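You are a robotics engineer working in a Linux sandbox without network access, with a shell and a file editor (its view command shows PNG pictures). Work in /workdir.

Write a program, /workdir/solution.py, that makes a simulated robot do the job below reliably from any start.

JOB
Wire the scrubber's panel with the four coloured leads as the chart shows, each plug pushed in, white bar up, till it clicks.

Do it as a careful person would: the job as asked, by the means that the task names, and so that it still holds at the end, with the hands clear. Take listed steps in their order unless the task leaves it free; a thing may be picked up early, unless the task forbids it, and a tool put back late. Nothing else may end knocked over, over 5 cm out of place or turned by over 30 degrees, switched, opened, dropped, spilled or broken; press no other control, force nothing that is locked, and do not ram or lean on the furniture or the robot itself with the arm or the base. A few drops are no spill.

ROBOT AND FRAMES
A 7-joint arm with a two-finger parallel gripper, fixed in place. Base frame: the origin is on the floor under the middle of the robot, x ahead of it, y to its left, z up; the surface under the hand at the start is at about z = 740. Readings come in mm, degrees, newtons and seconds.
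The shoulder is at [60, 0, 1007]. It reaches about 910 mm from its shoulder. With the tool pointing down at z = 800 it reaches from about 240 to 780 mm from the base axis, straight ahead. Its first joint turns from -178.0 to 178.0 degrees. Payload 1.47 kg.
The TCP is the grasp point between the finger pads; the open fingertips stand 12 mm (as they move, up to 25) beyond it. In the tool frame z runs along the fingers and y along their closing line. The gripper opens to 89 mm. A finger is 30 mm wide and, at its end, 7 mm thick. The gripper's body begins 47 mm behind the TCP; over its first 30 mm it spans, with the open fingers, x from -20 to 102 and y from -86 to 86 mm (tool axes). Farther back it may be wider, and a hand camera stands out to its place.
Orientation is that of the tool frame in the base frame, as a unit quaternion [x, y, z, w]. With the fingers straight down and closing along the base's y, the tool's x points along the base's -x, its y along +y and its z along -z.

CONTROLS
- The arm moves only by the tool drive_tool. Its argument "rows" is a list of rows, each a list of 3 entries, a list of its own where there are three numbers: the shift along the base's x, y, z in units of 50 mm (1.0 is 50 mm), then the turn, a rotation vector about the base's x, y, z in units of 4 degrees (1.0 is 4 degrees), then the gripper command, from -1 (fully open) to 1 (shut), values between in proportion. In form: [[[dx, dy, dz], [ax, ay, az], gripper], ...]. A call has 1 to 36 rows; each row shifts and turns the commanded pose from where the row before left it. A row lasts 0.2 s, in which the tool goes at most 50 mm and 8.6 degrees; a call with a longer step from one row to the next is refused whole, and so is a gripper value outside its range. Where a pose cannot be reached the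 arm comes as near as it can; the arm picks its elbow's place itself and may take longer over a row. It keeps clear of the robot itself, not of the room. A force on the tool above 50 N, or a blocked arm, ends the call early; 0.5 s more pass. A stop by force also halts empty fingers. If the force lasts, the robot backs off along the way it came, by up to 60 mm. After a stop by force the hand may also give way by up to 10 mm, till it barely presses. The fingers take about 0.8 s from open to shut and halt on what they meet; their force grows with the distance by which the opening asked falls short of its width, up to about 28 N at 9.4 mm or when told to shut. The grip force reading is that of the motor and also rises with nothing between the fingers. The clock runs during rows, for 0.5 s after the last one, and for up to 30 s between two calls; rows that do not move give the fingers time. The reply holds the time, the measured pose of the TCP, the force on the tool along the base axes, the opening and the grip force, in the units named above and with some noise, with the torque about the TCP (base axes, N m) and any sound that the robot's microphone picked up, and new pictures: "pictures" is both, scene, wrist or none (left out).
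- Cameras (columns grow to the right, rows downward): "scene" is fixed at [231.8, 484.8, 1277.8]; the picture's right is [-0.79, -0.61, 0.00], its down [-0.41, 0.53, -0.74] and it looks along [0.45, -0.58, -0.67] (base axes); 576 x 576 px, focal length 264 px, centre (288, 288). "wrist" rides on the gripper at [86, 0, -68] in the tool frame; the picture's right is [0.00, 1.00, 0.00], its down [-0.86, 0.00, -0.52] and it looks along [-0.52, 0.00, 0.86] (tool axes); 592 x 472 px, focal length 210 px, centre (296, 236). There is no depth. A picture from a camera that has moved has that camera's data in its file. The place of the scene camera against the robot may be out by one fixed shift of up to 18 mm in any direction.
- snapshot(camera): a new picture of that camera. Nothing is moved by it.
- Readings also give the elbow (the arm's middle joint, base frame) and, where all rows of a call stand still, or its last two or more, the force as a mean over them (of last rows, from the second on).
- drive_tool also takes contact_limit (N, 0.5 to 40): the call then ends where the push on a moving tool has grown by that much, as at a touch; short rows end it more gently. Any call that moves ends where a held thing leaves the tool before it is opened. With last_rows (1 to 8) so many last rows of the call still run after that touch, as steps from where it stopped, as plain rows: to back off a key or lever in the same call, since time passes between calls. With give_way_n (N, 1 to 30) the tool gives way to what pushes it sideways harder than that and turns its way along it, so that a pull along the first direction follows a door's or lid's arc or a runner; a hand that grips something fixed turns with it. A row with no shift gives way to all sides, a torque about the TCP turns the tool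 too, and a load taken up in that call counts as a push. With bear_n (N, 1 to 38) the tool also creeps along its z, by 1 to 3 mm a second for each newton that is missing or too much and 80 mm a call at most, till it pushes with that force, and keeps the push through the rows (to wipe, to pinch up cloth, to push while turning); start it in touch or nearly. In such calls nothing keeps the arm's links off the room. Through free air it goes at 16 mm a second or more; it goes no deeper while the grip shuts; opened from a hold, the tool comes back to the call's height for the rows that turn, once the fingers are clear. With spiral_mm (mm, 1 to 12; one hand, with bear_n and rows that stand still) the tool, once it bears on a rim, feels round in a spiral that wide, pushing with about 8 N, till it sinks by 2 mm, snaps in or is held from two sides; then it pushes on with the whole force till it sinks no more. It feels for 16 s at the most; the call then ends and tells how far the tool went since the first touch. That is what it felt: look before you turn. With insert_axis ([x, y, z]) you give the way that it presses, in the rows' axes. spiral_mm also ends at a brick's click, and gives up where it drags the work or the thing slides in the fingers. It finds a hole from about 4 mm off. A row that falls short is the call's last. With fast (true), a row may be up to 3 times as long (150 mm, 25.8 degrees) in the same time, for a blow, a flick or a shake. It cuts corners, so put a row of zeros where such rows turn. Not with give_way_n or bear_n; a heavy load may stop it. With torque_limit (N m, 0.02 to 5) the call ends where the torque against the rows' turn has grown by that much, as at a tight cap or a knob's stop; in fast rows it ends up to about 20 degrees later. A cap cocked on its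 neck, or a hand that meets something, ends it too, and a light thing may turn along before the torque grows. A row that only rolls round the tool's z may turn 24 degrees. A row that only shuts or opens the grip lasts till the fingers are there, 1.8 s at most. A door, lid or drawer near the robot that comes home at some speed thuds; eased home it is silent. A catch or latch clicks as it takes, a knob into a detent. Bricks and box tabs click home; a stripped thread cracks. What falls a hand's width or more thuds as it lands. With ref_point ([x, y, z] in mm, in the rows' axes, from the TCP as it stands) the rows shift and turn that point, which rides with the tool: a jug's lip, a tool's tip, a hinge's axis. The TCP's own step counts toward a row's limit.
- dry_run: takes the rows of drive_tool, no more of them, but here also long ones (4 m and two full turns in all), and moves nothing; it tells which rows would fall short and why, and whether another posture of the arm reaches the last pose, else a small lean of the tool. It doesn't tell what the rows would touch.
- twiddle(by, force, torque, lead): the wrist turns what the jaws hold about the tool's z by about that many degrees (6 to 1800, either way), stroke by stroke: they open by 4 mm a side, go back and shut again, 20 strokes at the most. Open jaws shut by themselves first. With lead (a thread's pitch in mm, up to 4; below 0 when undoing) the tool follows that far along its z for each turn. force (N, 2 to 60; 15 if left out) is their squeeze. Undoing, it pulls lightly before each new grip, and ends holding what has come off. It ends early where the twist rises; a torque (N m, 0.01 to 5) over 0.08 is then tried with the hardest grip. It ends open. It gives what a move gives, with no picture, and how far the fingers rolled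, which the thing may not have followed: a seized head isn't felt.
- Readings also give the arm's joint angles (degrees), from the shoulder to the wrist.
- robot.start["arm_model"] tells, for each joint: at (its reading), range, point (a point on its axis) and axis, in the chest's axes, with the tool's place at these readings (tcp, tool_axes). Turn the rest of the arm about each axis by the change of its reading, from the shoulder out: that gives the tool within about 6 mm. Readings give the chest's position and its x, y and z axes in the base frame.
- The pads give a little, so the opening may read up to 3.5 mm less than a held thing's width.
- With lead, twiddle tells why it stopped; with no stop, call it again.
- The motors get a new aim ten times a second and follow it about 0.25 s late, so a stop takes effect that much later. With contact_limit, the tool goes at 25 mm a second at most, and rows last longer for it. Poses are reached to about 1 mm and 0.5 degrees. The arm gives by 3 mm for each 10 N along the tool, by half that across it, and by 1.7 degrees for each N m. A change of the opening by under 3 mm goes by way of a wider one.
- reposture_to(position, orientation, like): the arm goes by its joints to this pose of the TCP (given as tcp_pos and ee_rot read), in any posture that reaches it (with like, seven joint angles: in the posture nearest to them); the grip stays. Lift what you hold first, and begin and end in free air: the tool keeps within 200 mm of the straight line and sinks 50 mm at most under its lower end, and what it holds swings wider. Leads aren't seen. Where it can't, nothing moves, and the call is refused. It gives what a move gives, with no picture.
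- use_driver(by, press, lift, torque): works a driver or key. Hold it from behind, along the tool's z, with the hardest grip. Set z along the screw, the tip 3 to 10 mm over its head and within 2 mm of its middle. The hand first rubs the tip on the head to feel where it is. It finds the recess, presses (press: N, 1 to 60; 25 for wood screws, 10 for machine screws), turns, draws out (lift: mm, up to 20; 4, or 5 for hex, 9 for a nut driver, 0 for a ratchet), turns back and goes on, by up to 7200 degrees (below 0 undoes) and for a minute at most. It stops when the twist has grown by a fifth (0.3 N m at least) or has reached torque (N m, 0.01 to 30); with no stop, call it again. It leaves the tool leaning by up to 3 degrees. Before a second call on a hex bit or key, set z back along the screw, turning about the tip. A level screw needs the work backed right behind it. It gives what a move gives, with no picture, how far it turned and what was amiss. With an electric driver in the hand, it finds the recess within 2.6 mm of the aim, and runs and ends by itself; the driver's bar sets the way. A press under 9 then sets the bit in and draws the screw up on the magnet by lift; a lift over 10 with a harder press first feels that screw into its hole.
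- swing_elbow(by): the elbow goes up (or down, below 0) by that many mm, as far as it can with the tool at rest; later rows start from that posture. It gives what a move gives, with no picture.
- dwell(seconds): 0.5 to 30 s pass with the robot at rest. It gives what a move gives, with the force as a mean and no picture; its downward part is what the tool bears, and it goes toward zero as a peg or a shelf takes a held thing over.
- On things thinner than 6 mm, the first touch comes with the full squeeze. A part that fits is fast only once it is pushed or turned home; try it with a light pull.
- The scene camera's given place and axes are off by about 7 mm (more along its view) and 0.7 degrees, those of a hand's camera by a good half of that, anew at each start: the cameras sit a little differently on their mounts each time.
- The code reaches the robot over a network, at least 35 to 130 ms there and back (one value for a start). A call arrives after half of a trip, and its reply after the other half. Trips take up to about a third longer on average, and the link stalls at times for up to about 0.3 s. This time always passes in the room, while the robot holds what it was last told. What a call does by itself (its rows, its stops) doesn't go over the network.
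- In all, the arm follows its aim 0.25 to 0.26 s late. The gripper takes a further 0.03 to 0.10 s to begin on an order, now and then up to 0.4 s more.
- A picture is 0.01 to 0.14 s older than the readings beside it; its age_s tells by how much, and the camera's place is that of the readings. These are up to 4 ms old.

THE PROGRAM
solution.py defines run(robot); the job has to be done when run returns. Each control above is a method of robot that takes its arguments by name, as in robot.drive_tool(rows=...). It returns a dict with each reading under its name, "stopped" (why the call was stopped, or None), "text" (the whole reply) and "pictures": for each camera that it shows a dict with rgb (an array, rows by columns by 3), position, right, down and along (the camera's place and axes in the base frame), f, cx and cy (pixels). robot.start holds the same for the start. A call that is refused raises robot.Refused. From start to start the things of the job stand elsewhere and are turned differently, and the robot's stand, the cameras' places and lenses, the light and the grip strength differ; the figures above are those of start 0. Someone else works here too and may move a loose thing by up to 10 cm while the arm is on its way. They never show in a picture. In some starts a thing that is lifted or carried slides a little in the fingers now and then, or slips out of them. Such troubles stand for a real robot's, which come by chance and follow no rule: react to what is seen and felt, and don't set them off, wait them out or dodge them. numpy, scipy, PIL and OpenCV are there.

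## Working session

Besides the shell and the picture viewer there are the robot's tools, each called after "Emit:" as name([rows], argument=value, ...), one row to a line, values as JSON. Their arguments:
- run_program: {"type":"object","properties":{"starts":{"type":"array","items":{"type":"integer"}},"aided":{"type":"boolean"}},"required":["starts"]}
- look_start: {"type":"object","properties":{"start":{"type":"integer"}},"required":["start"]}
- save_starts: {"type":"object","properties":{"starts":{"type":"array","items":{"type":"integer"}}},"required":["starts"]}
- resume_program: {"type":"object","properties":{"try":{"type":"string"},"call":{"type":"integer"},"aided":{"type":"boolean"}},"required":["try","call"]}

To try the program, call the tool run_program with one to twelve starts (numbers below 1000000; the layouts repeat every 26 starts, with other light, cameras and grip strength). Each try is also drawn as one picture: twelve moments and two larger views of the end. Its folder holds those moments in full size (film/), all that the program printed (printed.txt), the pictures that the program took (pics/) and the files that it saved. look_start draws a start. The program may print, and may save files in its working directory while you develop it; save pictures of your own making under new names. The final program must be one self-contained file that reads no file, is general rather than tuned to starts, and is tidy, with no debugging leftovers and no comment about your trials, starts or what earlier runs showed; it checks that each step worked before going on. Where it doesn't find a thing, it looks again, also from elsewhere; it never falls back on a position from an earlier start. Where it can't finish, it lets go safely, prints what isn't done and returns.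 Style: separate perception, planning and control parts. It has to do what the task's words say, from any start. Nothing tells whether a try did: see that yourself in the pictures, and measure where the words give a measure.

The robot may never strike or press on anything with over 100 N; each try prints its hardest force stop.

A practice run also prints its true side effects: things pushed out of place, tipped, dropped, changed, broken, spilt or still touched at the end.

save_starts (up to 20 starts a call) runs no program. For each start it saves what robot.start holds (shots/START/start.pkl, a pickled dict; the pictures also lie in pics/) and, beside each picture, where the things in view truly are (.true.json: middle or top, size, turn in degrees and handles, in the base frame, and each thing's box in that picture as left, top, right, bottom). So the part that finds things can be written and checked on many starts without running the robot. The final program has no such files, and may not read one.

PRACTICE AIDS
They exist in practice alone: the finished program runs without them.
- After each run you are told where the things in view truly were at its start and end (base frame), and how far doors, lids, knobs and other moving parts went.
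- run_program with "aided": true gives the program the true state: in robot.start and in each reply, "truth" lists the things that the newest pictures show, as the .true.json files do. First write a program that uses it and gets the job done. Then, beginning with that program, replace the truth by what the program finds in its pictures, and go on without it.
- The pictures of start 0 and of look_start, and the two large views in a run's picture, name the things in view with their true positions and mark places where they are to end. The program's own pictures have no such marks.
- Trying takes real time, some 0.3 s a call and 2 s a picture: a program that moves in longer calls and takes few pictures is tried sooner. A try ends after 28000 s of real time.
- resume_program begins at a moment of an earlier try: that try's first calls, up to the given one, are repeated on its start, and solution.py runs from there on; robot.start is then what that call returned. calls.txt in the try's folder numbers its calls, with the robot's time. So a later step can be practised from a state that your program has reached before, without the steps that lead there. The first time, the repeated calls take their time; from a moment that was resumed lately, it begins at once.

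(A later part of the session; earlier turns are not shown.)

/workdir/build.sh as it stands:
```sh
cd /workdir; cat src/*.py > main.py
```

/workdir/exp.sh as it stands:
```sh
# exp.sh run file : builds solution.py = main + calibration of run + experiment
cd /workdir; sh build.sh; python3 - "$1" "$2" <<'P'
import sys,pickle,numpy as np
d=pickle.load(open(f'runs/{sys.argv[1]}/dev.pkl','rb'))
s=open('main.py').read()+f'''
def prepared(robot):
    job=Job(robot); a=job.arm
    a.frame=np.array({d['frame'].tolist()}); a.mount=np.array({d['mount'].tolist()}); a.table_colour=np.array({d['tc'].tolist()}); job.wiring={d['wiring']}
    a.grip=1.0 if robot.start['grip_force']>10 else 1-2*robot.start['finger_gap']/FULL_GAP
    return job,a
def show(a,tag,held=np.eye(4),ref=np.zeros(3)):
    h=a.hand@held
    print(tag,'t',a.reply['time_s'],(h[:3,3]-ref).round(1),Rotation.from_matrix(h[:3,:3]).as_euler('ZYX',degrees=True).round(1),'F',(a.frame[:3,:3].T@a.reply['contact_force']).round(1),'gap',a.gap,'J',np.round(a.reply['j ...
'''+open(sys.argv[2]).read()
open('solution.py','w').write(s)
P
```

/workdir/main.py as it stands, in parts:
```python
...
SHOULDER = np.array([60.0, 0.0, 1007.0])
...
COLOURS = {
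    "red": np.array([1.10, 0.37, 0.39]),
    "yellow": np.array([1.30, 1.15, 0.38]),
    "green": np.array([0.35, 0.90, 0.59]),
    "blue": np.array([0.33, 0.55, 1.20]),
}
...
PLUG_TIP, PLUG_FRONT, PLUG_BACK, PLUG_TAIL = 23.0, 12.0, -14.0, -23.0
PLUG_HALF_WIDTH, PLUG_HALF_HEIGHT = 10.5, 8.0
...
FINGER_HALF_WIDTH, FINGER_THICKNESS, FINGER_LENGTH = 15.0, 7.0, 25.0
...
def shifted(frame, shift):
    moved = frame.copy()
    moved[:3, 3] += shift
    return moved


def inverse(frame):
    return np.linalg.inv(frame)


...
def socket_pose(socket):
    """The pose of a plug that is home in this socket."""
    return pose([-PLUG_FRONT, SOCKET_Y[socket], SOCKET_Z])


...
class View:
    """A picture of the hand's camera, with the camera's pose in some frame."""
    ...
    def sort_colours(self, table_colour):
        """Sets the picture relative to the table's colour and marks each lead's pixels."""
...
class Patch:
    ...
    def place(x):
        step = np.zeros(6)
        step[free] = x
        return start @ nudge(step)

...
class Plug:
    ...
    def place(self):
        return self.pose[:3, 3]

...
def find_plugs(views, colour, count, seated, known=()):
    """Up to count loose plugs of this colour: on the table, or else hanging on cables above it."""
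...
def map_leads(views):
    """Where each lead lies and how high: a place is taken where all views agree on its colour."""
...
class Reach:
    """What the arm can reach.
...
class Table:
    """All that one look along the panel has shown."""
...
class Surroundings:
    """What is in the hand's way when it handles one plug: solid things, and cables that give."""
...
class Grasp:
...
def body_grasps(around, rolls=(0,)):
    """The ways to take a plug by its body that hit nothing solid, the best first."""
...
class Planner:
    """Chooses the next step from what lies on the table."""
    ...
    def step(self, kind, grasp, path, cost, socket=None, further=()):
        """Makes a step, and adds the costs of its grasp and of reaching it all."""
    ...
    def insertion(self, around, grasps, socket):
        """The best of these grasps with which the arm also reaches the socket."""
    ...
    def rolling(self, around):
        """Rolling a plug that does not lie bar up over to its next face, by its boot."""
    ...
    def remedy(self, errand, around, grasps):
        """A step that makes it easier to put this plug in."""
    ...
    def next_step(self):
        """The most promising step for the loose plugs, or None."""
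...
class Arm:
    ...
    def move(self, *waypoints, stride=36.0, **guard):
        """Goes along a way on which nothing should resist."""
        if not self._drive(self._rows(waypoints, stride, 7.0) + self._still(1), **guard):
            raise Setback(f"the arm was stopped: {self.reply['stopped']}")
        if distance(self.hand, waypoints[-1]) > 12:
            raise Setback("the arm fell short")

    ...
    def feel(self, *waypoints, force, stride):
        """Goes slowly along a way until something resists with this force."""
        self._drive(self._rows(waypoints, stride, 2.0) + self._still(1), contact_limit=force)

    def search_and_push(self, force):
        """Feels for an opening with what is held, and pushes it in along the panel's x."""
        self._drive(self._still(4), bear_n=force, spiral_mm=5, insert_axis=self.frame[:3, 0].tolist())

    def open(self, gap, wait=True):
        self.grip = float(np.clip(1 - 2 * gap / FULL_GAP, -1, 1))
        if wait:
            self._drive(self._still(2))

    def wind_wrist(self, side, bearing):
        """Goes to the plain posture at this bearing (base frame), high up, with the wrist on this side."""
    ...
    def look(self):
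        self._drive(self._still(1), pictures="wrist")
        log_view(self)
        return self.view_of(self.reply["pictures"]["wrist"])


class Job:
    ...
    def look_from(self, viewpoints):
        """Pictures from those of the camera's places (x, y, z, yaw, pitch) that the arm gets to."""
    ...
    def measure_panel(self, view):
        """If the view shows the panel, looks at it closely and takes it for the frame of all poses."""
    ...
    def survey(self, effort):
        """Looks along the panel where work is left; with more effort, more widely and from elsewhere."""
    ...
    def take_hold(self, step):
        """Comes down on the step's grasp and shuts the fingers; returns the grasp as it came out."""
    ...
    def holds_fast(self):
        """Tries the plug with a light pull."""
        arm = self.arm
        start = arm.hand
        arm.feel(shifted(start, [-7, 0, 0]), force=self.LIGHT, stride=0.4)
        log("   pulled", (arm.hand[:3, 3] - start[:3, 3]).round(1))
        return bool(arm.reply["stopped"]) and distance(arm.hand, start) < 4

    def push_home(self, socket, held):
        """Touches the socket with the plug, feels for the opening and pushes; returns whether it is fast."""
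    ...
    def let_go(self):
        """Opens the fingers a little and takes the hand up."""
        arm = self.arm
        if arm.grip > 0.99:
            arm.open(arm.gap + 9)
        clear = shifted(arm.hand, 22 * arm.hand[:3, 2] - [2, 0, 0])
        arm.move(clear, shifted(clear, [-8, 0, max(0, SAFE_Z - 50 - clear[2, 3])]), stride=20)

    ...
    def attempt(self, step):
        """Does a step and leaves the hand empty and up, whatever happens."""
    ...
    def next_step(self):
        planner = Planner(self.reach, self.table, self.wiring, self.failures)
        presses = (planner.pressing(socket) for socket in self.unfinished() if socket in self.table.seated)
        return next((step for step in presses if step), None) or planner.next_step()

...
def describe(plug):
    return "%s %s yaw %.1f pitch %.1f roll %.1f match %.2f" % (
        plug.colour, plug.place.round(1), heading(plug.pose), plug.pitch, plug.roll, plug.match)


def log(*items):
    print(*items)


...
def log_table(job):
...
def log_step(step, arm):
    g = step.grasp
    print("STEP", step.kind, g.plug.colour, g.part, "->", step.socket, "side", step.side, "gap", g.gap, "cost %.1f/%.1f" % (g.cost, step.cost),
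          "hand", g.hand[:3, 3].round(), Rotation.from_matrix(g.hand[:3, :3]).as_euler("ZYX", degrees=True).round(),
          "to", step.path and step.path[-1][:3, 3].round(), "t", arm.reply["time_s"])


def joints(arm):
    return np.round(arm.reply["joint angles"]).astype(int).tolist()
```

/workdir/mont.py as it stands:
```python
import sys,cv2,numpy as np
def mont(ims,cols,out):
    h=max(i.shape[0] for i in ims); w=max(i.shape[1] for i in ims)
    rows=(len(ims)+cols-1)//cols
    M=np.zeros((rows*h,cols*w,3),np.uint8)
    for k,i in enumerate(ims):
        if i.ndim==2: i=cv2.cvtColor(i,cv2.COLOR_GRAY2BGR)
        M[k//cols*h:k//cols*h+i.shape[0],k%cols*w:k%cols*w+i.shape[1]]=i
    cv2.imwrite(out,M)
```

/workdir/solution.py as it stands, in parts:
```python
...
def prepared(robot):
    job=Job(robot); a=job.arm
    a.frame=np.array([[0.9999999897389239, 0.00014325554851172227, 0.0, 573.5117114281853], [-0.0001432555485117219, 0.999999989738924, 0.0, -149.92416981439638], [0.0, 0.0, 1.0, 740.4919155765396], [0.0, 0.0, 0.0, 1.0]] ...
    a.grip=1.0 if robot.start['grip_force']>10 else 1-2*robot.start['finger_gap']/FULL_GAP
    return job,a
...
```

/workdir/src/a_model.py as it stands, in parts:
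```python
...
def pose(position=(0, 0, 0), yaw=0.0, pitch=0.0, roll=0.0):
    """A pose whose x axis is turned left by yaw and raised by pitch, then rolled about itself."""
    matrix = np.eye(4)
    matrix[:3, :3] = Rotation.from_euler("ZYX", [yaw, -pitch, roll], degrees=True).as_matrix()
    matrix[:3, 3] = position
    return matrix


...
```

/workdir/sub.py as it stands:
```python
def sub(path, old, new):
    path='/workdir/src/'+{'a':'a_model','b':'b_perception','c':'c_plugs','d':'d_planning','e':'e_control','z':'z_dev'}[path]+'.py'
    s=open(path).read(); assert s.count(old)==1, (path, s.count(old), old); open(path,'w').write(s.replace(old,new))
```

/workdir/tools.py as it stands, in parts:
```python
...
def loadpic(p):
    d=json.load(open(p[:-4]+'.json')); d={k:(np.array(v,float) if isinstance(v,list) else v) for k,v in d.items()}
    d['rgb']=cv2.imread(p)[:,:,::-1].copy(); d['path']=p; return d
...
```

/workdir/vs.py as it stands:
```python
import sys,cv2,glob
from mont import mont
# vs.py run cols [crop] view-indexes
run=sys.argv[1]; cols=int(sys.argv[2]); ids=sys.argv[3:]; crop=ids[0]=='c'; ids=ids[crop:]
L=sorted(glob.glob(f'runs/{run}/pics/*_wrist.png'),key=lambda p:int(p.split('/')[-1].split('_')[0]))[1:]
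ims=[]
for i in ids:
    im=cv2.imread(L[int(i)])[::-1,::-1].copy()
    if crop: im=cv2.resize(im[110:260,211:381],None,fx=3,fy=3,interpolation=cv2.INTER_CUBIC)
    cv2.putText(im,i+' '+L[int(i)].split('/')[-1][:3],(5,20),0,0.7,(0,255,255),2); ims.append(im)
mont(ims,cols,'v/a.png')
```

```bash
cd /workdir && python3 - <<'E'
from sub import sub
sub('d','''plug.place)[2] < -FINGER_LENGTH
''','''plug.place)[2] < -FINGER_LENGTH - 2
''')
sub('e','''    def push_home(self, socket, held):
        """Touches the socket with the plug, feels for the opening and pushes; returns whether it is fast."""
        arm = self.arm
        snaps, pops = arm.snaps, arm.pops
        arm.feel(shifted(arm.hand, [-PLUG_FRONT - (arm.hand @ held)[0, 3] + 6, 0, 0]), force=self.LIGHT, stride=1.5)
        self.touched = (arm.hand @ held)[0, 3]
        log("   touched", ((arm.hand @ held)[:3, 3] - socket_pose(socket)[:3, 3]).round(1))
        arm.search_and_push(self.PUSH)
        log("   pushed", ((arm.hand @ held)[:3, 3] - socket_pose(socket)[:3, 3]).round(1), "snap", arm.snaps - snaps, joints(arm))
        if arm.snaps > snaps:
            return True
        fast = self.holds_fast()
        if fast or arm.pops > pops:
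            arm.pops = pops
            arm.feel(shifted(arm.hand, [14, 0, 0]), force=self.PUSH, stride=1.5)
        return fast or arm.snaps > snaps
''','''    def push_home(self, socket, held):
        """Touches the socket with the plug, feels for the opening and pushes.

        Returns whether the plug is fast, and the x of its middle at the first touch.
        """
        arm = self.arm
        snaps, pops = arm.snaps, arm.pops
        arm.feel(shifted(arm.hand, [-PLUG_FRONT - (arm.hand @ held)[0, 3] + 6, 0, 0]), force=self.LIGHT, stride=1.5)
        touched = (arm.hand @ held)[0, 3]
        log("   touched", ((arm.hand @ held)[:3, 3] - socket_pose(socket)[:3, 3]).round(1))
        arm.search_and_push(self.PUSH)
        log("   pushed", ((arm.hand @ held)[:3, 3] - socket_pose(socket)[:3, 3]).round(1), "snap", arm.snaps - snaps, joints(arm))
        if arm.snaps > snaps:
            return True, touched
        fast = self.holds_fast()
        if fast or arm.pops > pops:
            arm.pops = pops
            arm.feel(shifted(arm.hand, [14, 0, 0]), force=self.PUSH, stride=1.5)
        return fast or arm.snaps > snaps, touched
''')
sub('e','''            if self.push_home(socket, held):
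                return
''','''            fast, touched = self.push_home(socket, held)
            if fast:
                return
''')
sub('e','-PLUG_TIP - self.touched','-PLUG_TIP - touched')
sub('e','if not self.push_home(step.socket, grasp.held):','if not self.push_home(step.socket, grasp.held)[0]:')
sub('e','''        self.touched = 0.0
''','')
sub('e','''        if self.measure_panel(arm.look()):
            return
        for bearing''','''        first = arm.look()
        arm.wind_wrist(arm.side, 0)
        if self.measure_panel(first):
            return
        for bearing''')
E
sh build.sh; cat t3.py | head -30; cat tools.py | head -30
cat > off.py <<'E'
# offline replay of a run's surveys:  off.py run [survey numbers]
import sys,pickle,glob,time,json,cv2,numpy as np
from main import *
from tools import loadpic
def load(run):
    d=pickle.load(open(f'runs/{run}/dev.pkl','rb'))
    L=sorted(glob.glob(f'runs/{run}/pics/*_wrist.png'),key=lambda p:int(p.split('/')[-1].split('_')[0]))[1:]
    def view(i):
        v=View(loadpic(L[i]),d['views'][i][1]); v.camera=inverse(d['frame'])@v.reported@d['mount']; v.sort_colours(d['tc']); return v
    return d,view
def table(d,view,k,refind=True):
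    s=d['surveys'][k]; S=[view(i) for i in range(s['first'],s['last']+1)]; W=d['wiring']
    seated={n:Plug(*p) for n,p in s['seated'].items()}
    loose=[Plug(*p) for p in s['loose']]
    if refind:
        known=[Plug(*p) for p in d['surveys'][k-1]['loose']] if k else []
        loose=[]
        for col in COLOURS:
            n=sum(w==col and j not in seated for j,w in enumerate(W)); loose+=find_plugs(S,col,n,seated,known) if n else []
    return S,Table(map_leads(S),loose,seated)
if __name__=='__main__':
    d,view=load(sys.argv[1])
    for k in map(int,sys.argv[2:]):
        t=time.time(); S,T=table(d,view,k); t1=time.time()
        print('--- survey',k,'seated',sorted(T.seated))
        for p in d['surveys'][k]['loose']: print('  was',describe(Plug(*p)))
        for p in T.loose: print('  now',describe(p))
        st=Planner(Reach(d['frame'],d['surveys'][k]['side']),T,d['wiring'],[]).next_step()
        class A: reply={'time_s':0}
        if st: log_step(st,A)
        print('times %.1f %.1f'%(t1-t,time.time()-t1))
E
python3 off.py 009_start13 1 2 3 10 12 13 14 15 16 17
```

```text
from main import *
import pickle,time,glob
from mont import mont
from tools import loadpic
R='runs/008_start0/pics/%03d_wrist.png'
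V=[View(loadpic(R%i),88.7) for i in (4,7,11,14)]
c=calibrate(V,pose([573.7,-46,740]))
for v in V: v.camera=c.camera(v)
tc=table_colour(V)
def prep(i,gap=88.7):
    v=View(loadpic(R%i),gap); v.camera=c.camera(v); v.sort_colours(tc); return v
def show(maps):
    H=np.maximum.reduce([m.heights for m in maps.values()])
    im=cv2.applyColorMap(np.clip(H*5,0,255).astype(np.uint8),cv2.COLORMAP_JET); im[H==0]=255
    im=im[::-1,::-1][50:280,150:570]
    return cv2.resize(im,None,fx=2,fy=2,interpolation=cv2.INTER_NEAREST)
if __name__=='__main__':
    ims=[]
    for ids in ((22,26,29,33,36,40),(160,164,167,170,173),(191,195,198,201,204),(233,236,239,242,245),(268,271,274,277),(298,301,304)):
        S=[prep(i) for i in ids]; print([v.camera[:3,3].round() for v in S])
        t=time.time(); ims.append(show(map_leads(S))); print(time.time()-t)
    mont(ims,2,'v/a.png')
import json,cv2,glob,numpy as np
from scipy.spatial.transform import Rotation as Rot
def loadpic(p):
    d=json.load(open(p[:-4]+'.json')); d={k:(np.array(v,float) if isinstance(v,list) else v) for k,v in d.items()}
    d['rgb']=cv2.imread(p)[:,:,::-1].copy(); d['path']=p; return d
def camR(d):
    R=np.stack([d['right'],d['down'],d['along']],1); u,_,vt=np.linalg.svd(R); return u@vt
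class Cam:
    def __init__(s,d,x=np.zeros(8)):
        R=camR(d); s.R=R@Rot.from_rotvec(x[:3],degrees=True).as_matrix(); s.T=d['position']+R@x[3:6]; s.f=d['f']+x[6]; s.c=np.array([d['cx'],d['cy']])-0.5; s.rgb=d['rgb']
    def proj(s,P):
        q=(np.asarray(P,float)-s.T)@s.R; return q[...,:2]/q[...,2:]*s.f+s.c
    def ray(s,uv):
        n=(np.asarray(uv,float)-s.c)/s.f; return np.concatenate([n,np.ones(n.shape[:-1]+(1,))],-1)@s.R.T
    def rect(s,o,u,v,w,h,sc):
        a,b=np.meshgrid(np.arange(int(w*sc))/sc,np.arange(int(h*sc))/sc)
        p=s.proj(np.array(o)+a[...,None]*np.array(u)+b[...,None]*np.array(v)).astype(np.float32)
        return cv2.remap(s.rgb,p[...,0],p[...,1],cv2.INTER_CUBIC)
--- survey 1 seated [0]
  was red [-107.1  -44.8   11.5] yaw -75.0 pitch -1.7 roll 20.6 match 0.81
  was yellow [ -36.8 -268.5    8.3] yaw 27.5 pitch 0.8 roll 0.1 match 0.83
  was yellow [   9.7 -361.9    8. ] yaw 27.6 pitch 1.0 roll 2.7 match 0.78
  was green [-121.3 -167.5    8.1] yaw -20.4 pitch 0.1 roll 2.8 match 0.87
  was green [-66.8 -34.6   8.3] yaw -16.3 pitch -0.1 roll 1.5 match 0.83
  was blue [-176.3  301.5    8.4] yaw 33.2 pitch -0.0 roll 2.6 match 0.88
  was blue [-120.5  213.8    8.6] yaw 33.4 pitch -0.2 roll 3.6 match 0.88
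  now red [-107.1  -44.8   11.5] yaw -75.0 pitch -1.7 roll 20.6 match 0.81
  now yellow [ -36.8 -268.5    8.3] yaw 27.5 pitch 0.8 roll 0.1 match 0.83
  now yellow [   9.7 -361.9    8. ] yaw 27.6 pitch 1.0 roll 2.7 match 0.78
  now green [-121.3 -167.5    8.1] yaw -20.4 pitch 0.1 roll 2.8 match 0.87
  now green [-66.8 -34.6   8.3] yaw -16.3 pitch -0.1 roll 1.5 match 0.83
  now blue [-176.3  301.5    8.4] yaw 33.2 pitch -0.0 roll 2.6 match 0.88
  now blue [-120.5  213.8    8.6] yaw 33.4 pitch -0.2 roll 3.6 match 0.88
      option red 3 regret 7.8 cover 0.0 burden 0.0 0.0
      option yellow 2 regret 3.9 cover 0.0 burden 0.0 13.1
      option yellow 6 regret 35.6 cover 0.0 burden 0.0 1.9
      option green 5 regret 0.0 cover 0.0 burden 12.0 16.5
      option green 7 regret 5.9 cover 0.0 burden 10.5 0.5
      option blue 1 regret 27.9 cover 0.0 burden 0.0 0.0
      option blue 4 regret 5.0 cover 0.0 burden 0.0 46.2
STEP insert red body -> 3 side -1 gap 36.0 cost 0.0/7.8 hand [-117.  -42.   34.] [-75.   0.  21.] to [-39.  25.  64.] t 0
times 7.3 2.0
--- survey 2 seated [0, 7]
  was red [-105.2  -44.9   10.5] yaw -73.8 pitch -3.2 roll 8.9 match 0.85
  was yellow [ -36.1 -268.8    8.2] yaw 27.1 pitch 0.0 roll 0.8 match 0.87
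  was yellow [   9.6 -361.9    8.2] yaw 27.5 pitch 1.0 roll 1.4 match 0.82
  was green [-87.9  19.8   8.2] yaw 57.7 pitch 0.2 roll 1.6 match 0.90
  was blue [-120.3  213.9    8.4] yaw 33.7 pitch -0.2 roll 3.6 match 0.91
  was blue [-176.1  301.7    8.3] yaw 32.7 pitch 1.5 roll 2.4 match 0.89
  now red [-105.2  -44.9   10.5] yaw -73.8 pitch -3.2 roll 8.9 match 0.85
  now yellow [ -36.1 -268.8    8.2] yaw 27.1 pitch 0.0 roll 0.8 match 0.87
  now yellow [   9.5 -361.8    8.5] yaw 27.6 pitch 1.1 roll 1.0 match 0.82
  now green [-87.9  19.8   8.2] yaw 57.7 pitch 0.2 roll 1.6 match 0.90
  now blue [-120.3  213.9    8.4] yaw 33.7 pitch -0.2 roll 3.6 match 0.91
  now blue [-176.1  301.7    8.3] yaw 32.7 pitch 1.5 roll 2.4 match 0.89
      option red 3 regret 14.2 cover 0.0 burden 0.0 2.3
      option yellow 2 regret 0.0 cover 2.4 burden 0.0 None
      option yellow 6 regret 32.3 cover 0.0 burden 0.0 4.6
      option green 5 regret 5.3 cover 0.0 burden 12.0 0.8
      option blue 1 regret 28.0 cover 0.0 burden 0.0 0.0
      option blue 4 regret 5.5 cover 0.0 burden 0.0 21.8
      remedy yellow 2 ('drag', 'cable', 11.1)
STEP insert red body -> 3 side -1 gap 36.0 cost 1.8/16.5 hand [-110.  -41.   35.] [-74.   0.   9.] to [-40.  25.  65.] t 0
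times 8.9 4.0
--- survey 3 seated [0, 5, 7]
  was yellow [ -37.  -268.6    9.9] yaw 27.8 pitch 2.0 roll 2.3 match 0.87
  was yellow [   9.6 -361.9    8.2] yaw 27.5 pitch 1.0 roll 1.4 match 0.82
  was blue [-176.1  301.8    8.2] yaw 32.5 pitch 2.0 roll 2.1 match 0.89
  was blue [-106.   194.7    8.3] yaw 22.6 pitch -0.3 roll 3.3 match 0.88
  now red [-58.1 -90.6  48.1] yaw -85.6 pitch 8.3 roll 27.7 match 0.83
  now yellow [ -37.  -268.6    9.9] yaw 27.8 pitch 2.0 roll 2.3 match 0.87
  now yellow [   9.6 -361.9    8.2] yaw 27.5 pitch 1.0 roll 1.4 match 0.82
  now blue [-176.1  301.8    8.2] yaw 32.5 pitch 2.0 roll 2.1 match 0.89
  now blue [-106.   194.7    8.3] yaw 22.6 pitch -0.3 roll 3.3 match 0.88
      option red 3 regret 4.6 cover 0.0 burden 0.0 1.5
      option yellow 2 regret 0.0 cover 2.4 burden 0.0 None
      option yellow 6 regret 27.0 cover 0.0 burden 0.0 5.3
      option blue 1 regret 14.0 cover 0.0 burden 0.0 0.0
      option blue 4 regret 0.0 cover 16.8 burden 0.0 4.4
STEP insert red body -> 3 side -1 gap 36.0 cost 1.0/6.1 hand [-68. -82.  65.] [-89.  -7.  28.] to [-39.  25.  61.] t 0
times 10.1 0.9
--- survey 10 seated [0, 1, 2, 4, 5, 6, 7]
  now red [-58.4 -90.7  46. ] yaw -87.4 pitch 9.8 roll 34.8 match 0.80
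      option red 3 regret 0.0 cover 0.0 burden 0.0 3.3
STEP insert red body -> 3 side -1 gap 36.0 cost 2.8/3.3 hand [-73. -82.  66.] [-93.  -8.  35.] to [-39.  25.  66.] t 0
times 6.6 0.3
--- survey 12 seated [0, 1, 2, 4, 5, 6, 7]
  was red [-51.3 -92.3  35.9] yaw -87.0 pitch 17.9 roll 40.5 match 0.58
  now red [-58.5 -90.5  46.5] yaw -87.1 pitch 10.2 roll 35.4 match 0.82
      option red 3 regret 0.0 cover 0.0 burden 0.0 2.7
STEP insert red body -> 3 side -1 gap 36.0 cost 2.2/2.7 hand [-73. -82.  66.] [-93.  -8.  36.] to [-39.  25.  66.] t 0
times 11.9 0.2
--- survey 13 seated [0, 1, 2, 4, 5, 6, 7]
  was red [-58.4 -90.6  46.2] yaw -86.5 pitch 8.0 roll 33.3 match 0.92
  now red [-58.4 -90.6  46.2] yaw -86.5 pitch 8.0 roll 33.3 match 0.92
      option red 3 regret 0.0 cover 0.0 burden 0.0 3.0
STEP insert red body -> 3 side -1 gap 36.0 cost 2.5/3.0 hand [-72. -83.  66.] [-91.  -7.  34.] to [-39.  25.  65.] t 0
times 5.1 0.4
--- survey 14 seated [0, 1, 2, 4, 5, 6, 7]
  was red [-61.  -89.9  47.8] yaw -88.7 pitch 16.7 roll 75.4 match 0.68
  now red [-59.3 -90.2  45.3] yaw -84.8 pitch 10.3 roll 35.8 match 0.87
      option red 3 regret 0.0 cover 0.0 burden 0.0 1.8
STEP insert red body -> 3 side -1 gap 36.0 cost 1.8/1.8 hand [-74. -82.  65.] [-91.  -8.  36.] to [-39.  25.  66.] t 0
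times 8.2 0.3
--- survey 15 seated [0, 1, 2, 4, 5, 6, 7]
  was red [-58.8 -92.5  43.8] yaw 115.0 pitch 31.7 roll -34.0 match 0.60
  now red [-59.  -90.3  45.2] yaw -84.8 pitch 10.5 roll 35.7 match 0.88
      option red 3 regret 0.0 cover 0.0 burden 0.0 2.6
STEP insert red body -> 3 side -1 gap 36.0 cost 2.1/2.6 hand [-74. -82.  65.] [-91.  -9.  36.] to [-39.  25.  66.] t 0
times 10.9 0.3
--- survey 16 seated [0, 1, 2, 4, 5, 6, 7]
  was red [-56.5 -92.5  34.6] yaw -84.2 pitch 4.6 roll 35.4 match 0.64
  now red [-59.3 -90.   45.3] yaw -84.6 pitch 9.7 roll 35.2 match 0.87
      option red 3 regret 0.0 cover 0.0 burden 0.0 2.3
STEP insert red body -> 3 side -1 gap 36.0 cost 1.8/2.3 hand [-74. -82.  65.] [-90.  -8.  36.] to [-39.  25.  66.] t 0
times 10.9 0.3
--- survey 17 seated [0, 1, 2, 4, 5, 6, 7]
  was red [-60.5 -87.9  46.4] yaw 91.6 pitch -10.6 roll 177.6 match 0.67
  now red [-59.2 -90.3  45.3] yaw -84.7 pitch 9.7 roll 35.6 match 0.88
      option red 3 regret 0.0 cover 0.0 burden 0.0 2.3
STEP insert red body -> 3 side -1 gap 36.0 cost 1.8/2.3 hand [-74. -82.  65.] [-90.  -8.  36.] to [-39.  25.  66.] t 0
times 7.3 0.3
```

```bash
cd /workdir && cat > x3.py <<'E'
def run(robot):
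    job,a=prepared(robot); job.survey(0)
    def near(c,x,y): return min((p for p in job.table.loose if p.colour==c),key=lambda p:np.hypot(p.place[0]-x,p.place[1]-y))
    def P(): return Planner(job.reach,job.table,job.wiring,[])
    def look(y):
        views=job.look_from([(-220,y-100,240,0,0),(-120,y,240,0,0),(-220,y+100,240,0,0)]); job.views=views
        loose=[p for c in COLOURS for p in find_plugs(views,c,2,job.table.seated)]
        job.table=Table(map_leads(views),loose,job.table.seated); log_table(job)
    for roll in (8,-15):
        plug=near('red',-68,48); around=Surroundings(job.table,plug)
        g=[g for g in body_grasps(around,rolls=(roll,)) if abs(Plug('',g.hand,0).roll-roll)<2 and g.proper][0]
        st=P().step('drag',g,[g.hand],0); log_step(st,a)
        job.take_hold(st); a.move(shifted(a.hand,[0,0,15])); print('lifted gap',a.gap); a.look(); a.move(shifted(a.hand,[0,0,-14])); job.let_go(); look(50)
    look(-120)
    for k in range(2):
        plug=near('yellow',-147,-90); st=P().rolling(Surroundings(job.table,plug))
        if k==1:
            sense=np.sign(plug.roll)
            fake=Plug('yellow',plug.pose@pose(roll=180),1); st=P().rolling(Surroundings(replace(job.table,loose=[p for p in job.table.loose if p is not plug]+[fake]),fake))
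        job.attempt(st); look(-120)
    for k in range(3):
        plug=near('yellow',-147,-90)
        if plug.upright: break
        job.attempt(P().rolling(Surroundings(job.table,plug))); look(-120)
E
sh exp.sh 009_start24 x3.py
```

```text
(no output)
```

Emit:
resume_program(try="009_start24", call=16)

```text
start 24: the program ran to its end; ended at 305 s after 137 calls; force stops 0; side effects: none; picture: runs/013_start24/film.png
truly, at the start (base frame, mm): red lead middle [412.0, -18.0, 743.0]; red plug middle [537.0, -2.0, 748.0], turned 154.0 degrees; red plug middle [506.0, -102.0, 748.0], turned 166.0 degrees; blue lead middle [329.0, 42.0, 745.0]; blue plug middle [404.0, 143.0, 748.0], turned -131.0 degrees; blue plug middle [455.0, 52.0, 748.0], turned -149.0 degrees; yellow lead middle [334.0, -325.0, 745.0]; yellow plug middle [428.0, -241.0, 748.0], turned -59.0 degrees; yellow plug middle [459.0, -340.0, 748.0], turned -162.0 degrees; green lead middle [406.0, -330.0, 743.0]; green plug middle [515.0, -265.0, 748.0], turned -172.0 degrees; green plug middle [525.0, -369.0, 748.0], turned 152.0 degrees
truly, at the end (base frame, mm): red lead middle [411.0, -18.0, 743.0]; red plug middle [537.0, -2.0, 748.0], turned 167.0 degrees; red plug middle [506.0, -101.0, 748.0], turned 167.0 degrees; blue lead middle [329.0, 41.0, 745.0]; blue plug middle [404.0, 143.0, 748.0], turned -110.0 degrees; blue plug middle [455.0, 52.0, 748.0], turned -147.0 degrees; yellow lead middle [335.0, -327.0, 745.0]; yellow plug middle [430.0, -246.0, 748.0], turned -153.0 degrees; yellow plug middle [459.0, -340.0, 748.0], turned -162.0 degrees; green lead middle [406.0, -330.0, 743.0]; green plug middle [515.0, -265.0, 748.0], turned -163.0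 degrees; green plug middle [525.0, -369.0, 748.0], turned -174.0 degrees; wiring chart middle [858.0, -116.0, 910.0], turned -89.0 degrees
19.6  203.3    7. ] yaw 29.0 pitch 1.5 roll 1.9 match 0.89
   plug blue [-132.4  175.9   33.9] yaw 30.4 pitch -3.1 roll -1.1 match 0.82
STEP roll yellow boot -> None side -1 gap 16.0 cost 0.0/0.0 hand [-174. -106.   29.] [-162.    0.  -18.] to [-181.  -85.   29.] t 202.6
   wind wrist -1 was -1 [59, -34, -76, 132, -37, 63, -175]
   close yellow [-146.3  -90.7    8.5] yaw 18.2 pitch -0.7 roll 2.3 match 0.85
   down [ 0.7  0.7 -0.8]
   gap 8.8 21.7 held [-29.7   0.  -20.6] [-28, 22, -13, 123, 17, 52, -71]
SURVEY 4 views 20 to 22 t 260.4 seated [] clicked []
   plug red [-37.9 149.2   7.2] yaw -12.3 pitch -3.0 roll 2.4 match 0.90
   plug red [-69.3  49.5   7.8] yaw -13.5 pitch -2.3 roll 2.7 match 0.90
   plug yellow [-115.7 -189.9    9.1] yaw 18.4 pitch -1.0 roll 2.7 match 0.87
   plug yellow [-144.8  -99.5    8.6] yaw 16.2 pitch -0.8 roll 1.0 match 0.86
   plug green [ -59.8 -115.1    8.5] yaw 7.6 pitch 0.9 roll 4.0 match 0.88
   plug green [ -50.  -218.5    8.9] yaw 8.4 pitch 1.6 roll 2.5 match 0.87
   plug blue [-119.4  203.8    6.6] yaw 28.8 pitch 1.4 roll 2.7 match 0.90
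   plug blue [-130.6  178.3   31.5] yaw 31.9 pitch -5.4 roll -0.5 match 0.82
STEP roll yellow boot -> None side -1 gap 16.0 cost 1.0/4.6 hand [-172. -114.   29.] [-164.    0.  -18.] to [-179.  -92.   29.] t 260.4
   close yellow [-144.4  -99.5    8.5] yaw 16.2 pitch -0.8 roll -179.0 match 0.69
      t 285.6  heard None stop stopped in row 15: the force on the tool changed by as much as was asked; the commanded po [-1.0, -0.4, 0.8]
   down [ 0.6 -1.3  3.1]
      t 287.0  heard None stop stopped in row 2: the held thing left the tool; the commanded pose is now the measured one [-0.7, -0.2, 0.8]
   gap 0.1 17.2 held [-31.2   0.  -26.3] [-13, 63, -54, 85, -126, -79, 85]
Setback with a yellow plug: the fingers did not close on the plug's boot alone
SURVEY 5 views 24 to 26 t 304.6 seated [] clicked []
   plug red [-38.7 146.6   9.1] yaw -16.1 pitch -0.6 roll 0.9 match 0.91
   plug red [-69.6  48.9   8.5] yaw -14.8 pitch -0.7 roll 2.5 match 0.91
   plug yellow [-144.7  -96.2    8.5] yaw 16.5 pitch -0.5 roll 1.7 match 0.86
   plug yellow [-115.8 -190.     9. ] yaw 18.2 pitch -1.7 roll 2.6 match 0.85
   plug green [ -59.8 -115.2    8.5] yaw 7.4 pitch 1.0 roll 4.5 match 0.89
   plug green [ -50.1 -218.6    8.9] yaw 8.4 pitch 1.6 roll 2.2 match 0.86
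   plug blue [-120.   203.2    7. ] yaw 27.8 pitch 2.7 roll 2.4 match 0.89
   plug blue [-132.2  176.8   33. ] yaw 30.8 pitch -3.1 roll -0.7 match 0.83
```

```bash
cd /workdir && grep -vE "plug (green|red)" runs/013_start24/printed.txt | cut -c1-170 | head -70; python3 vs.py 013_start24 3 12 13 14 17 18 19
```

```text
   wind wrist -1 was -1 [71, -46, -76, 121, -60, 38, -158]
   wind wrist -1 was -1 [-118, 37, 96, 125, -41, 65, -175]
   wind wrist -1 was -1 [99, -63, -82, 114, -62, 86, -147]
SURVEY 0 views 0 to 5 t 59.8 seated [] clicked []
   plug yellow [-115.7 -190.1    8.9] yaw 18.5 pitch -1.6 roll 1.0 match 0.90
   plug yellow [-147.   -90.7    8.6] yaw 18.1 pitch 0.0 roll 2.8 match 0.87
   plug blue [-171.   292.8    8.4] yaw 29.9 pitch -0.3 roll 1.3 match 0.91
   plug blue [-120.1  202.1    8.4] yaw 29.7 pitch -0.6 roll 2.0 match 0.89
STEP drag red body -> None side -1 gap 36.0 cost 2.4/2.4 hand [-75.  47.  30.] [-16.   0.   8.] to [-75.  47.  30.] t 59.8
   close red [-68.6  48.5   8.1] yaw -16.3 pitch 0.5 roll 2.8 match 0.89
   down [-1.2 -0.1 -1.1]
   gap 23.7 22.2 held [  6.6   0.  -21.2] [-89, 55, 75, 128, -61, 53, -140]
lifted gap 23.7
   wind wrist -1 was -1 [-98, 52, 88, 130, -53, 60, -143]
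   wind wrist -1 was -1 [62, -40, -80, 128, -43, 68, -175]
   wind wrist -1 was -1 [98, -68, -80, 112, -66, 91, -148]
SURVEY 1 views 8 to 10 t 120.5 seated [] clicked []
   plug yellow [-115.6 -189.6    9.7] yaw 17.8 pitch -1.3 roll -0.9 match 0.87
   plug yellow [-146.9  -90.7    8.8] yaw 17.9 pitch 0.3 roll 0.1 match 0.85
   plug blue [-171.2  293.7    7.4] yaw 29.6 pitch 0.9 roll 2.8 match 0.91
   plug blue [-120.1  202.6    8. ] yaw 30.0 pitch -0.3 roll 3.3 match 0.89
STEP drag red body -> None side -1 gap 36.0 cost 4.5/4.5 hand [-72.  55.  32.] [-16.   0. -15.] to [-72.  55.  32.] t 120.5
   close red [-68.   47.6   8. ] yaw -15.9 pitch 0.4 roll -0.4 match 0.87
   down [ 0.   0.9 -0.3]
   gap 23.8 21.6 held [  5.7   0.  -25.2] [11, 19, -18, 130, -16, 35, -157]
lifted gap 23.8
   wind wrist -1 was -1 [62, -39, -80, 128, -42, 67, -176]
   wind wrist -1 was -1 [98, -68, -80, 112, -66, 91, -148]
SURVEY 2 views 13 to 15 t 169.9 seated [] clicked []
   plug yellow [-115.8 -189.2   10.3] yaw 17.5 pitch -1.6 roll -1.0 match 0.87
   plug yellow [-146.8  -90.6    8.8] yaw 17.8 pitch 0.1 roll 0.5 match 0.85
   plug blue [-170.9  293.6    7.5] yaw 29.3 pitch 1.3 roll 2.7 match 0.91
   plug blue [-120.1  202.4    8. ] yaw 30.2 pitch -0.4 roll 3.2 match 0.89
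   wind wrist -1 was -1 [75, -44, -106, 100, -44, 72, -170]
   wind wrist -1 was -1 [91, -68, -86, 96, -68, 92, -160]
SURVEY 3 views 16 to 18 t 202.6 seated [] clicked []
   plug yellow [-147.   -90.6    8.5] yaw 18.3 pitch -0.7 roll 2.3 match 0.88
   plug yellow [-115.6 -189.9    9. ] yaw 18.4 pitch -1.9 roll 2.8 match 0.87
   plug blue [-119.6  203.3    7. ] yaw 29.0 pitch 1.5 roll 1.9 match 0.89
   plug blue [-132.4  175.9   33.9] yaw 30.4 pitch -3.1 roll -1.1 match 0.82
STEP roll yellow boot -> None side -1 gap 16.0 cost 0.0/0.0 hand [-174. -106.   29.] [-162.    0.  -18.] to [-181.  -85.   29.] t 202.6
   wind wrist -1 was -1 [59, -34, -76, 132, -37, 63, -175]
   close yellow [-146.3  -90.7    8.5] yaw 18.2 pitch -0.7 roll 2.3 match 0.85
   down [ 0.7  0.7 -0.8]
   gap 8.8 21.7 held [-29.7   0.  -20.6] [-28, 22, -13, 123, 17, 52, -71]
SURVEY 4 views 20 to 22 t 260.4 seated [] clicked []
   plug yellow [-115.7 -189.9    9.1] yaw 18.4 pitch -1.0 roll 2.7 match 0.87
   plug yellow [-144.8  -99.5    8.6] yaw 16.2 pitch -0.8 roll 1.0 match 0.86
   plug blue [-119.4  203.8    6.6] yaw 28.8 pitch 1.4 roll 2.7 match 0.90
   plug blue [-130.6  178.3   31.5] yaw 31.9 pitch -5.4 roll -0.5 match 0.82
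STEP roll yellow boot -> None side -1 gap 16.0 cost 1.0/4.6 hand [-172. -114.   29.] [-164.    0.  -18.] to [-179.  -92.   29.] t 260.4
   close yellow [-144.4  -99.5    8.5] yaw 16.2 pitch -0.8 roll -179.0 match 0.69
      t 285.6  heard None stop stopped in row 15: the force on the tool changed by as much as was asked; the commanded po [-1.0, -0.4, 0.8]
   down [ 0.6 -1.3  3.1]
      t 287.0  heard None stop stopped in row 2: the held thing left the tool; the commanded pose is now the measured one [-0.7, -0.2, 0.8]
   gap 0.1 17.2 held [-31.2   0.  -26.3] [-13, 63, -54, 85, -126, -79, 85]
Setback with a yellow plug: the fingers did not close on the plug's boot alone
SURVEY 5 views 24 to 26 t 304.6 seated [] clicked []
   plug yellow [-144.7  -96.2    8.5] yaw 16.5 pitch -0.5 roll 1.7 match 0.86
   plug yellow [-115.8 -190.     9. ] yaw 18.2 pitch -1.7 roll 2.6 match 0.85
   plug blue [-120.   203.2    7. ] yaw 27.8 pitch 2.7 roll 2.4 match 0.89
   plug blue [-132.2  176.8   33. ] yaw 30.8 pitch -3.1 roll -0.7 match 0.83
```

View /workdir/v/a.png

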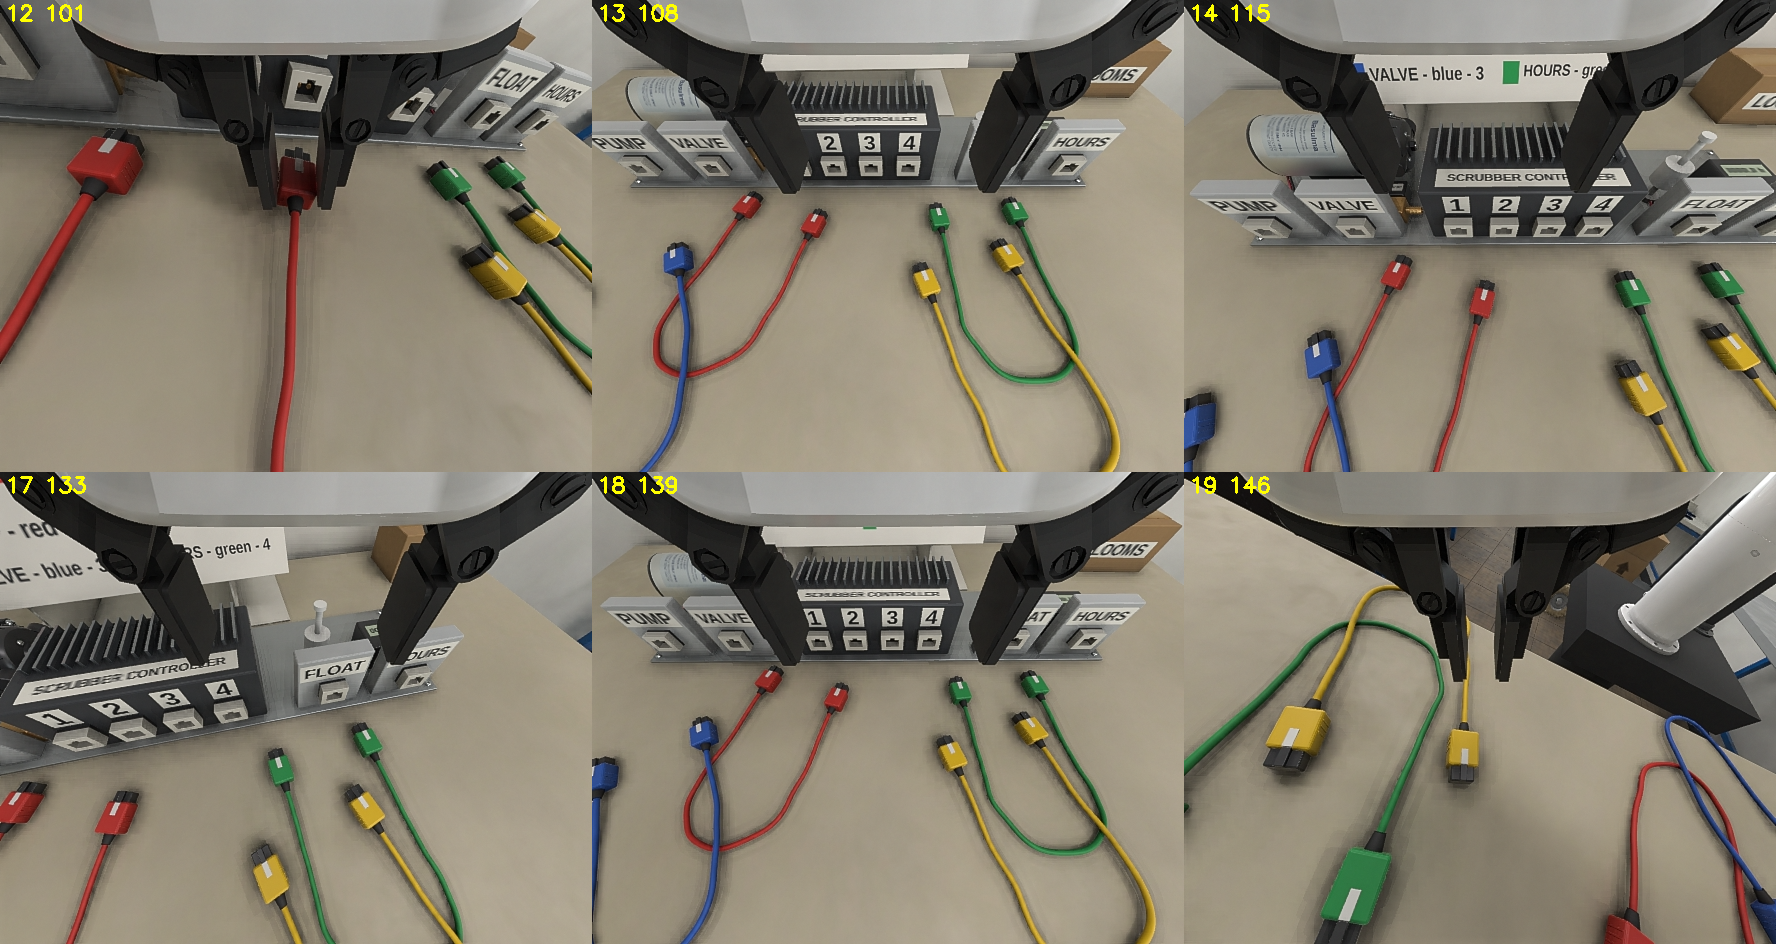

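```bash
cd /workdir && python3 - <<'E'
from sub import sub
sub('e','''        """Whether the first joint has turned far away from the hand's bearing, toward its stop."""
        x, y, _ = self.reply["tcp_pos"] - SHOULDER
        return abs(self.reply["joint angles"][0] - np.degrees(np.arctan2(y, x))) > 75
''','''        """Whether the first joint is near its stop or the wrist has flipped over."""
        joints = self.reply["joint angles"]
        return abs(joints[0]) > 125 or joints[5] < 0
''')
sub('c','''    if not patches:
        return None
    loose = [15''','''    if len(patches) < (2 if middle[2] > PLUG_HALF_WIDTH else 1):
        return None
    loose = [15''')
sub('d','''        found.append(Grasp(plug, hand, gap, cost, "body", plug.upright and not back and 0 <= front < 10))''',
'''        proper = plug.upright and not back and 0 <= front < 10 and askew < 5
        found.append(Grasp(plug, hand, gap, cost, "body", proper))''')
sub('d','''            if step is None:
                grasps = body_grasps(around, rolls=(0, -8, 8, -15, 15))
                step = self.insertion(around, grasps, errand.socket)
''','')
sub('d','''            options.append((regret, errand, around, grasps))''','''            options.append((regret, errand, around))''')
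sub('d','''        for regret, errand, around, grasps in sorted(''','''        for regret, errand, around in sorted(''')
sub('d','''self.remedy(errand, around, grasps)
                log''','''self.remedy(errand, around)
                log''')
sub('d','''    def remedy(self, errand, around, grasps):
        """A step that makes it easier to put this plug in."""
''','''    def remedy(self, errand, around):
        """A step that makes it easier to put this plug in."""
        grasps = body_grasps(around, rolls=(0, -8, 8, -15, 15))
''')
sub('d','''            grasps = body_grasps(around)
            step = self.insertion(around, grasps, errand.socket)
''','''            step = self.insertion(around, body_grasps(around), errand.socket)
''')
sub('e','"insert": (20, 24), "press": (20, 24)','"insert": (20, 23.5), "press": (20, 23.5)')
E
sh build.sh && python3 off.py 009_start21 9 | tail -12 && cp main.py solution.py && cat > rs.sh <<'E'
# rs.sh NNN : summary of a batch
cd /workdir; for d in runs/$1_start*; do echo "== $d  steps $(grep -c ^STEP $d/printed.txt) t $(tail -1 $d/calls.txt | cut -d' ' -f2) winds $(grep -c 'wind wrist' $d/printed.txt)"; grep -E "^(Setb|No pic|Cannot|Not done|Traceback|STEP (lay|drag|roll|press))|heard pop|LIMIT|pulled" $d/printed.txt | cut -c1-${2:-130}; done
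E
```

```text
--- survey 9 seated [0, 1, 3, 4, 5]
  was yellow [ -33.9 -300.2    8.3] yaw 38.2 pitch 0.5 roll 0.9 match 0.85
  was yellow [  28.7 -382.1    8.9] yaw 40.7 pitch 2.9 roll 0.9 match 0.76
  was green [ -49.7 -112.8    8.3] yaw 21.9 pitch 0.8 roll 3.0 match 0.83
  now yellow [ -33.9 -300.2    8.3] yaw 38.2 pitch 0.5 roll 0.9 match 0.85
  now yellow [  28.7 -382.1    8.9] yaw 40.7 pitch 2.9 roll 0.9 match 0.76
  now green [ -49.7 -112.8    8.3] yaw 21.9 pitch 0.8 roll 3.0 match 0.83
      option yellow 2 regret 0.0 cover 0.0 burden 0.0 None
      option yellow 6 regret 26.4 cover 0.0 burden 0.0 None
      option green 7 regret 8.9 cover 0.0 burden 0.0 2.0
STEP insert green body -> 7 side 1 gap 36.0 cost 2.0/10.9 hand [ -62. -118.   30.] [ 22. -20.  -0.] to [ -46. -290.   63.] t 0
times 4.1 0.5
```

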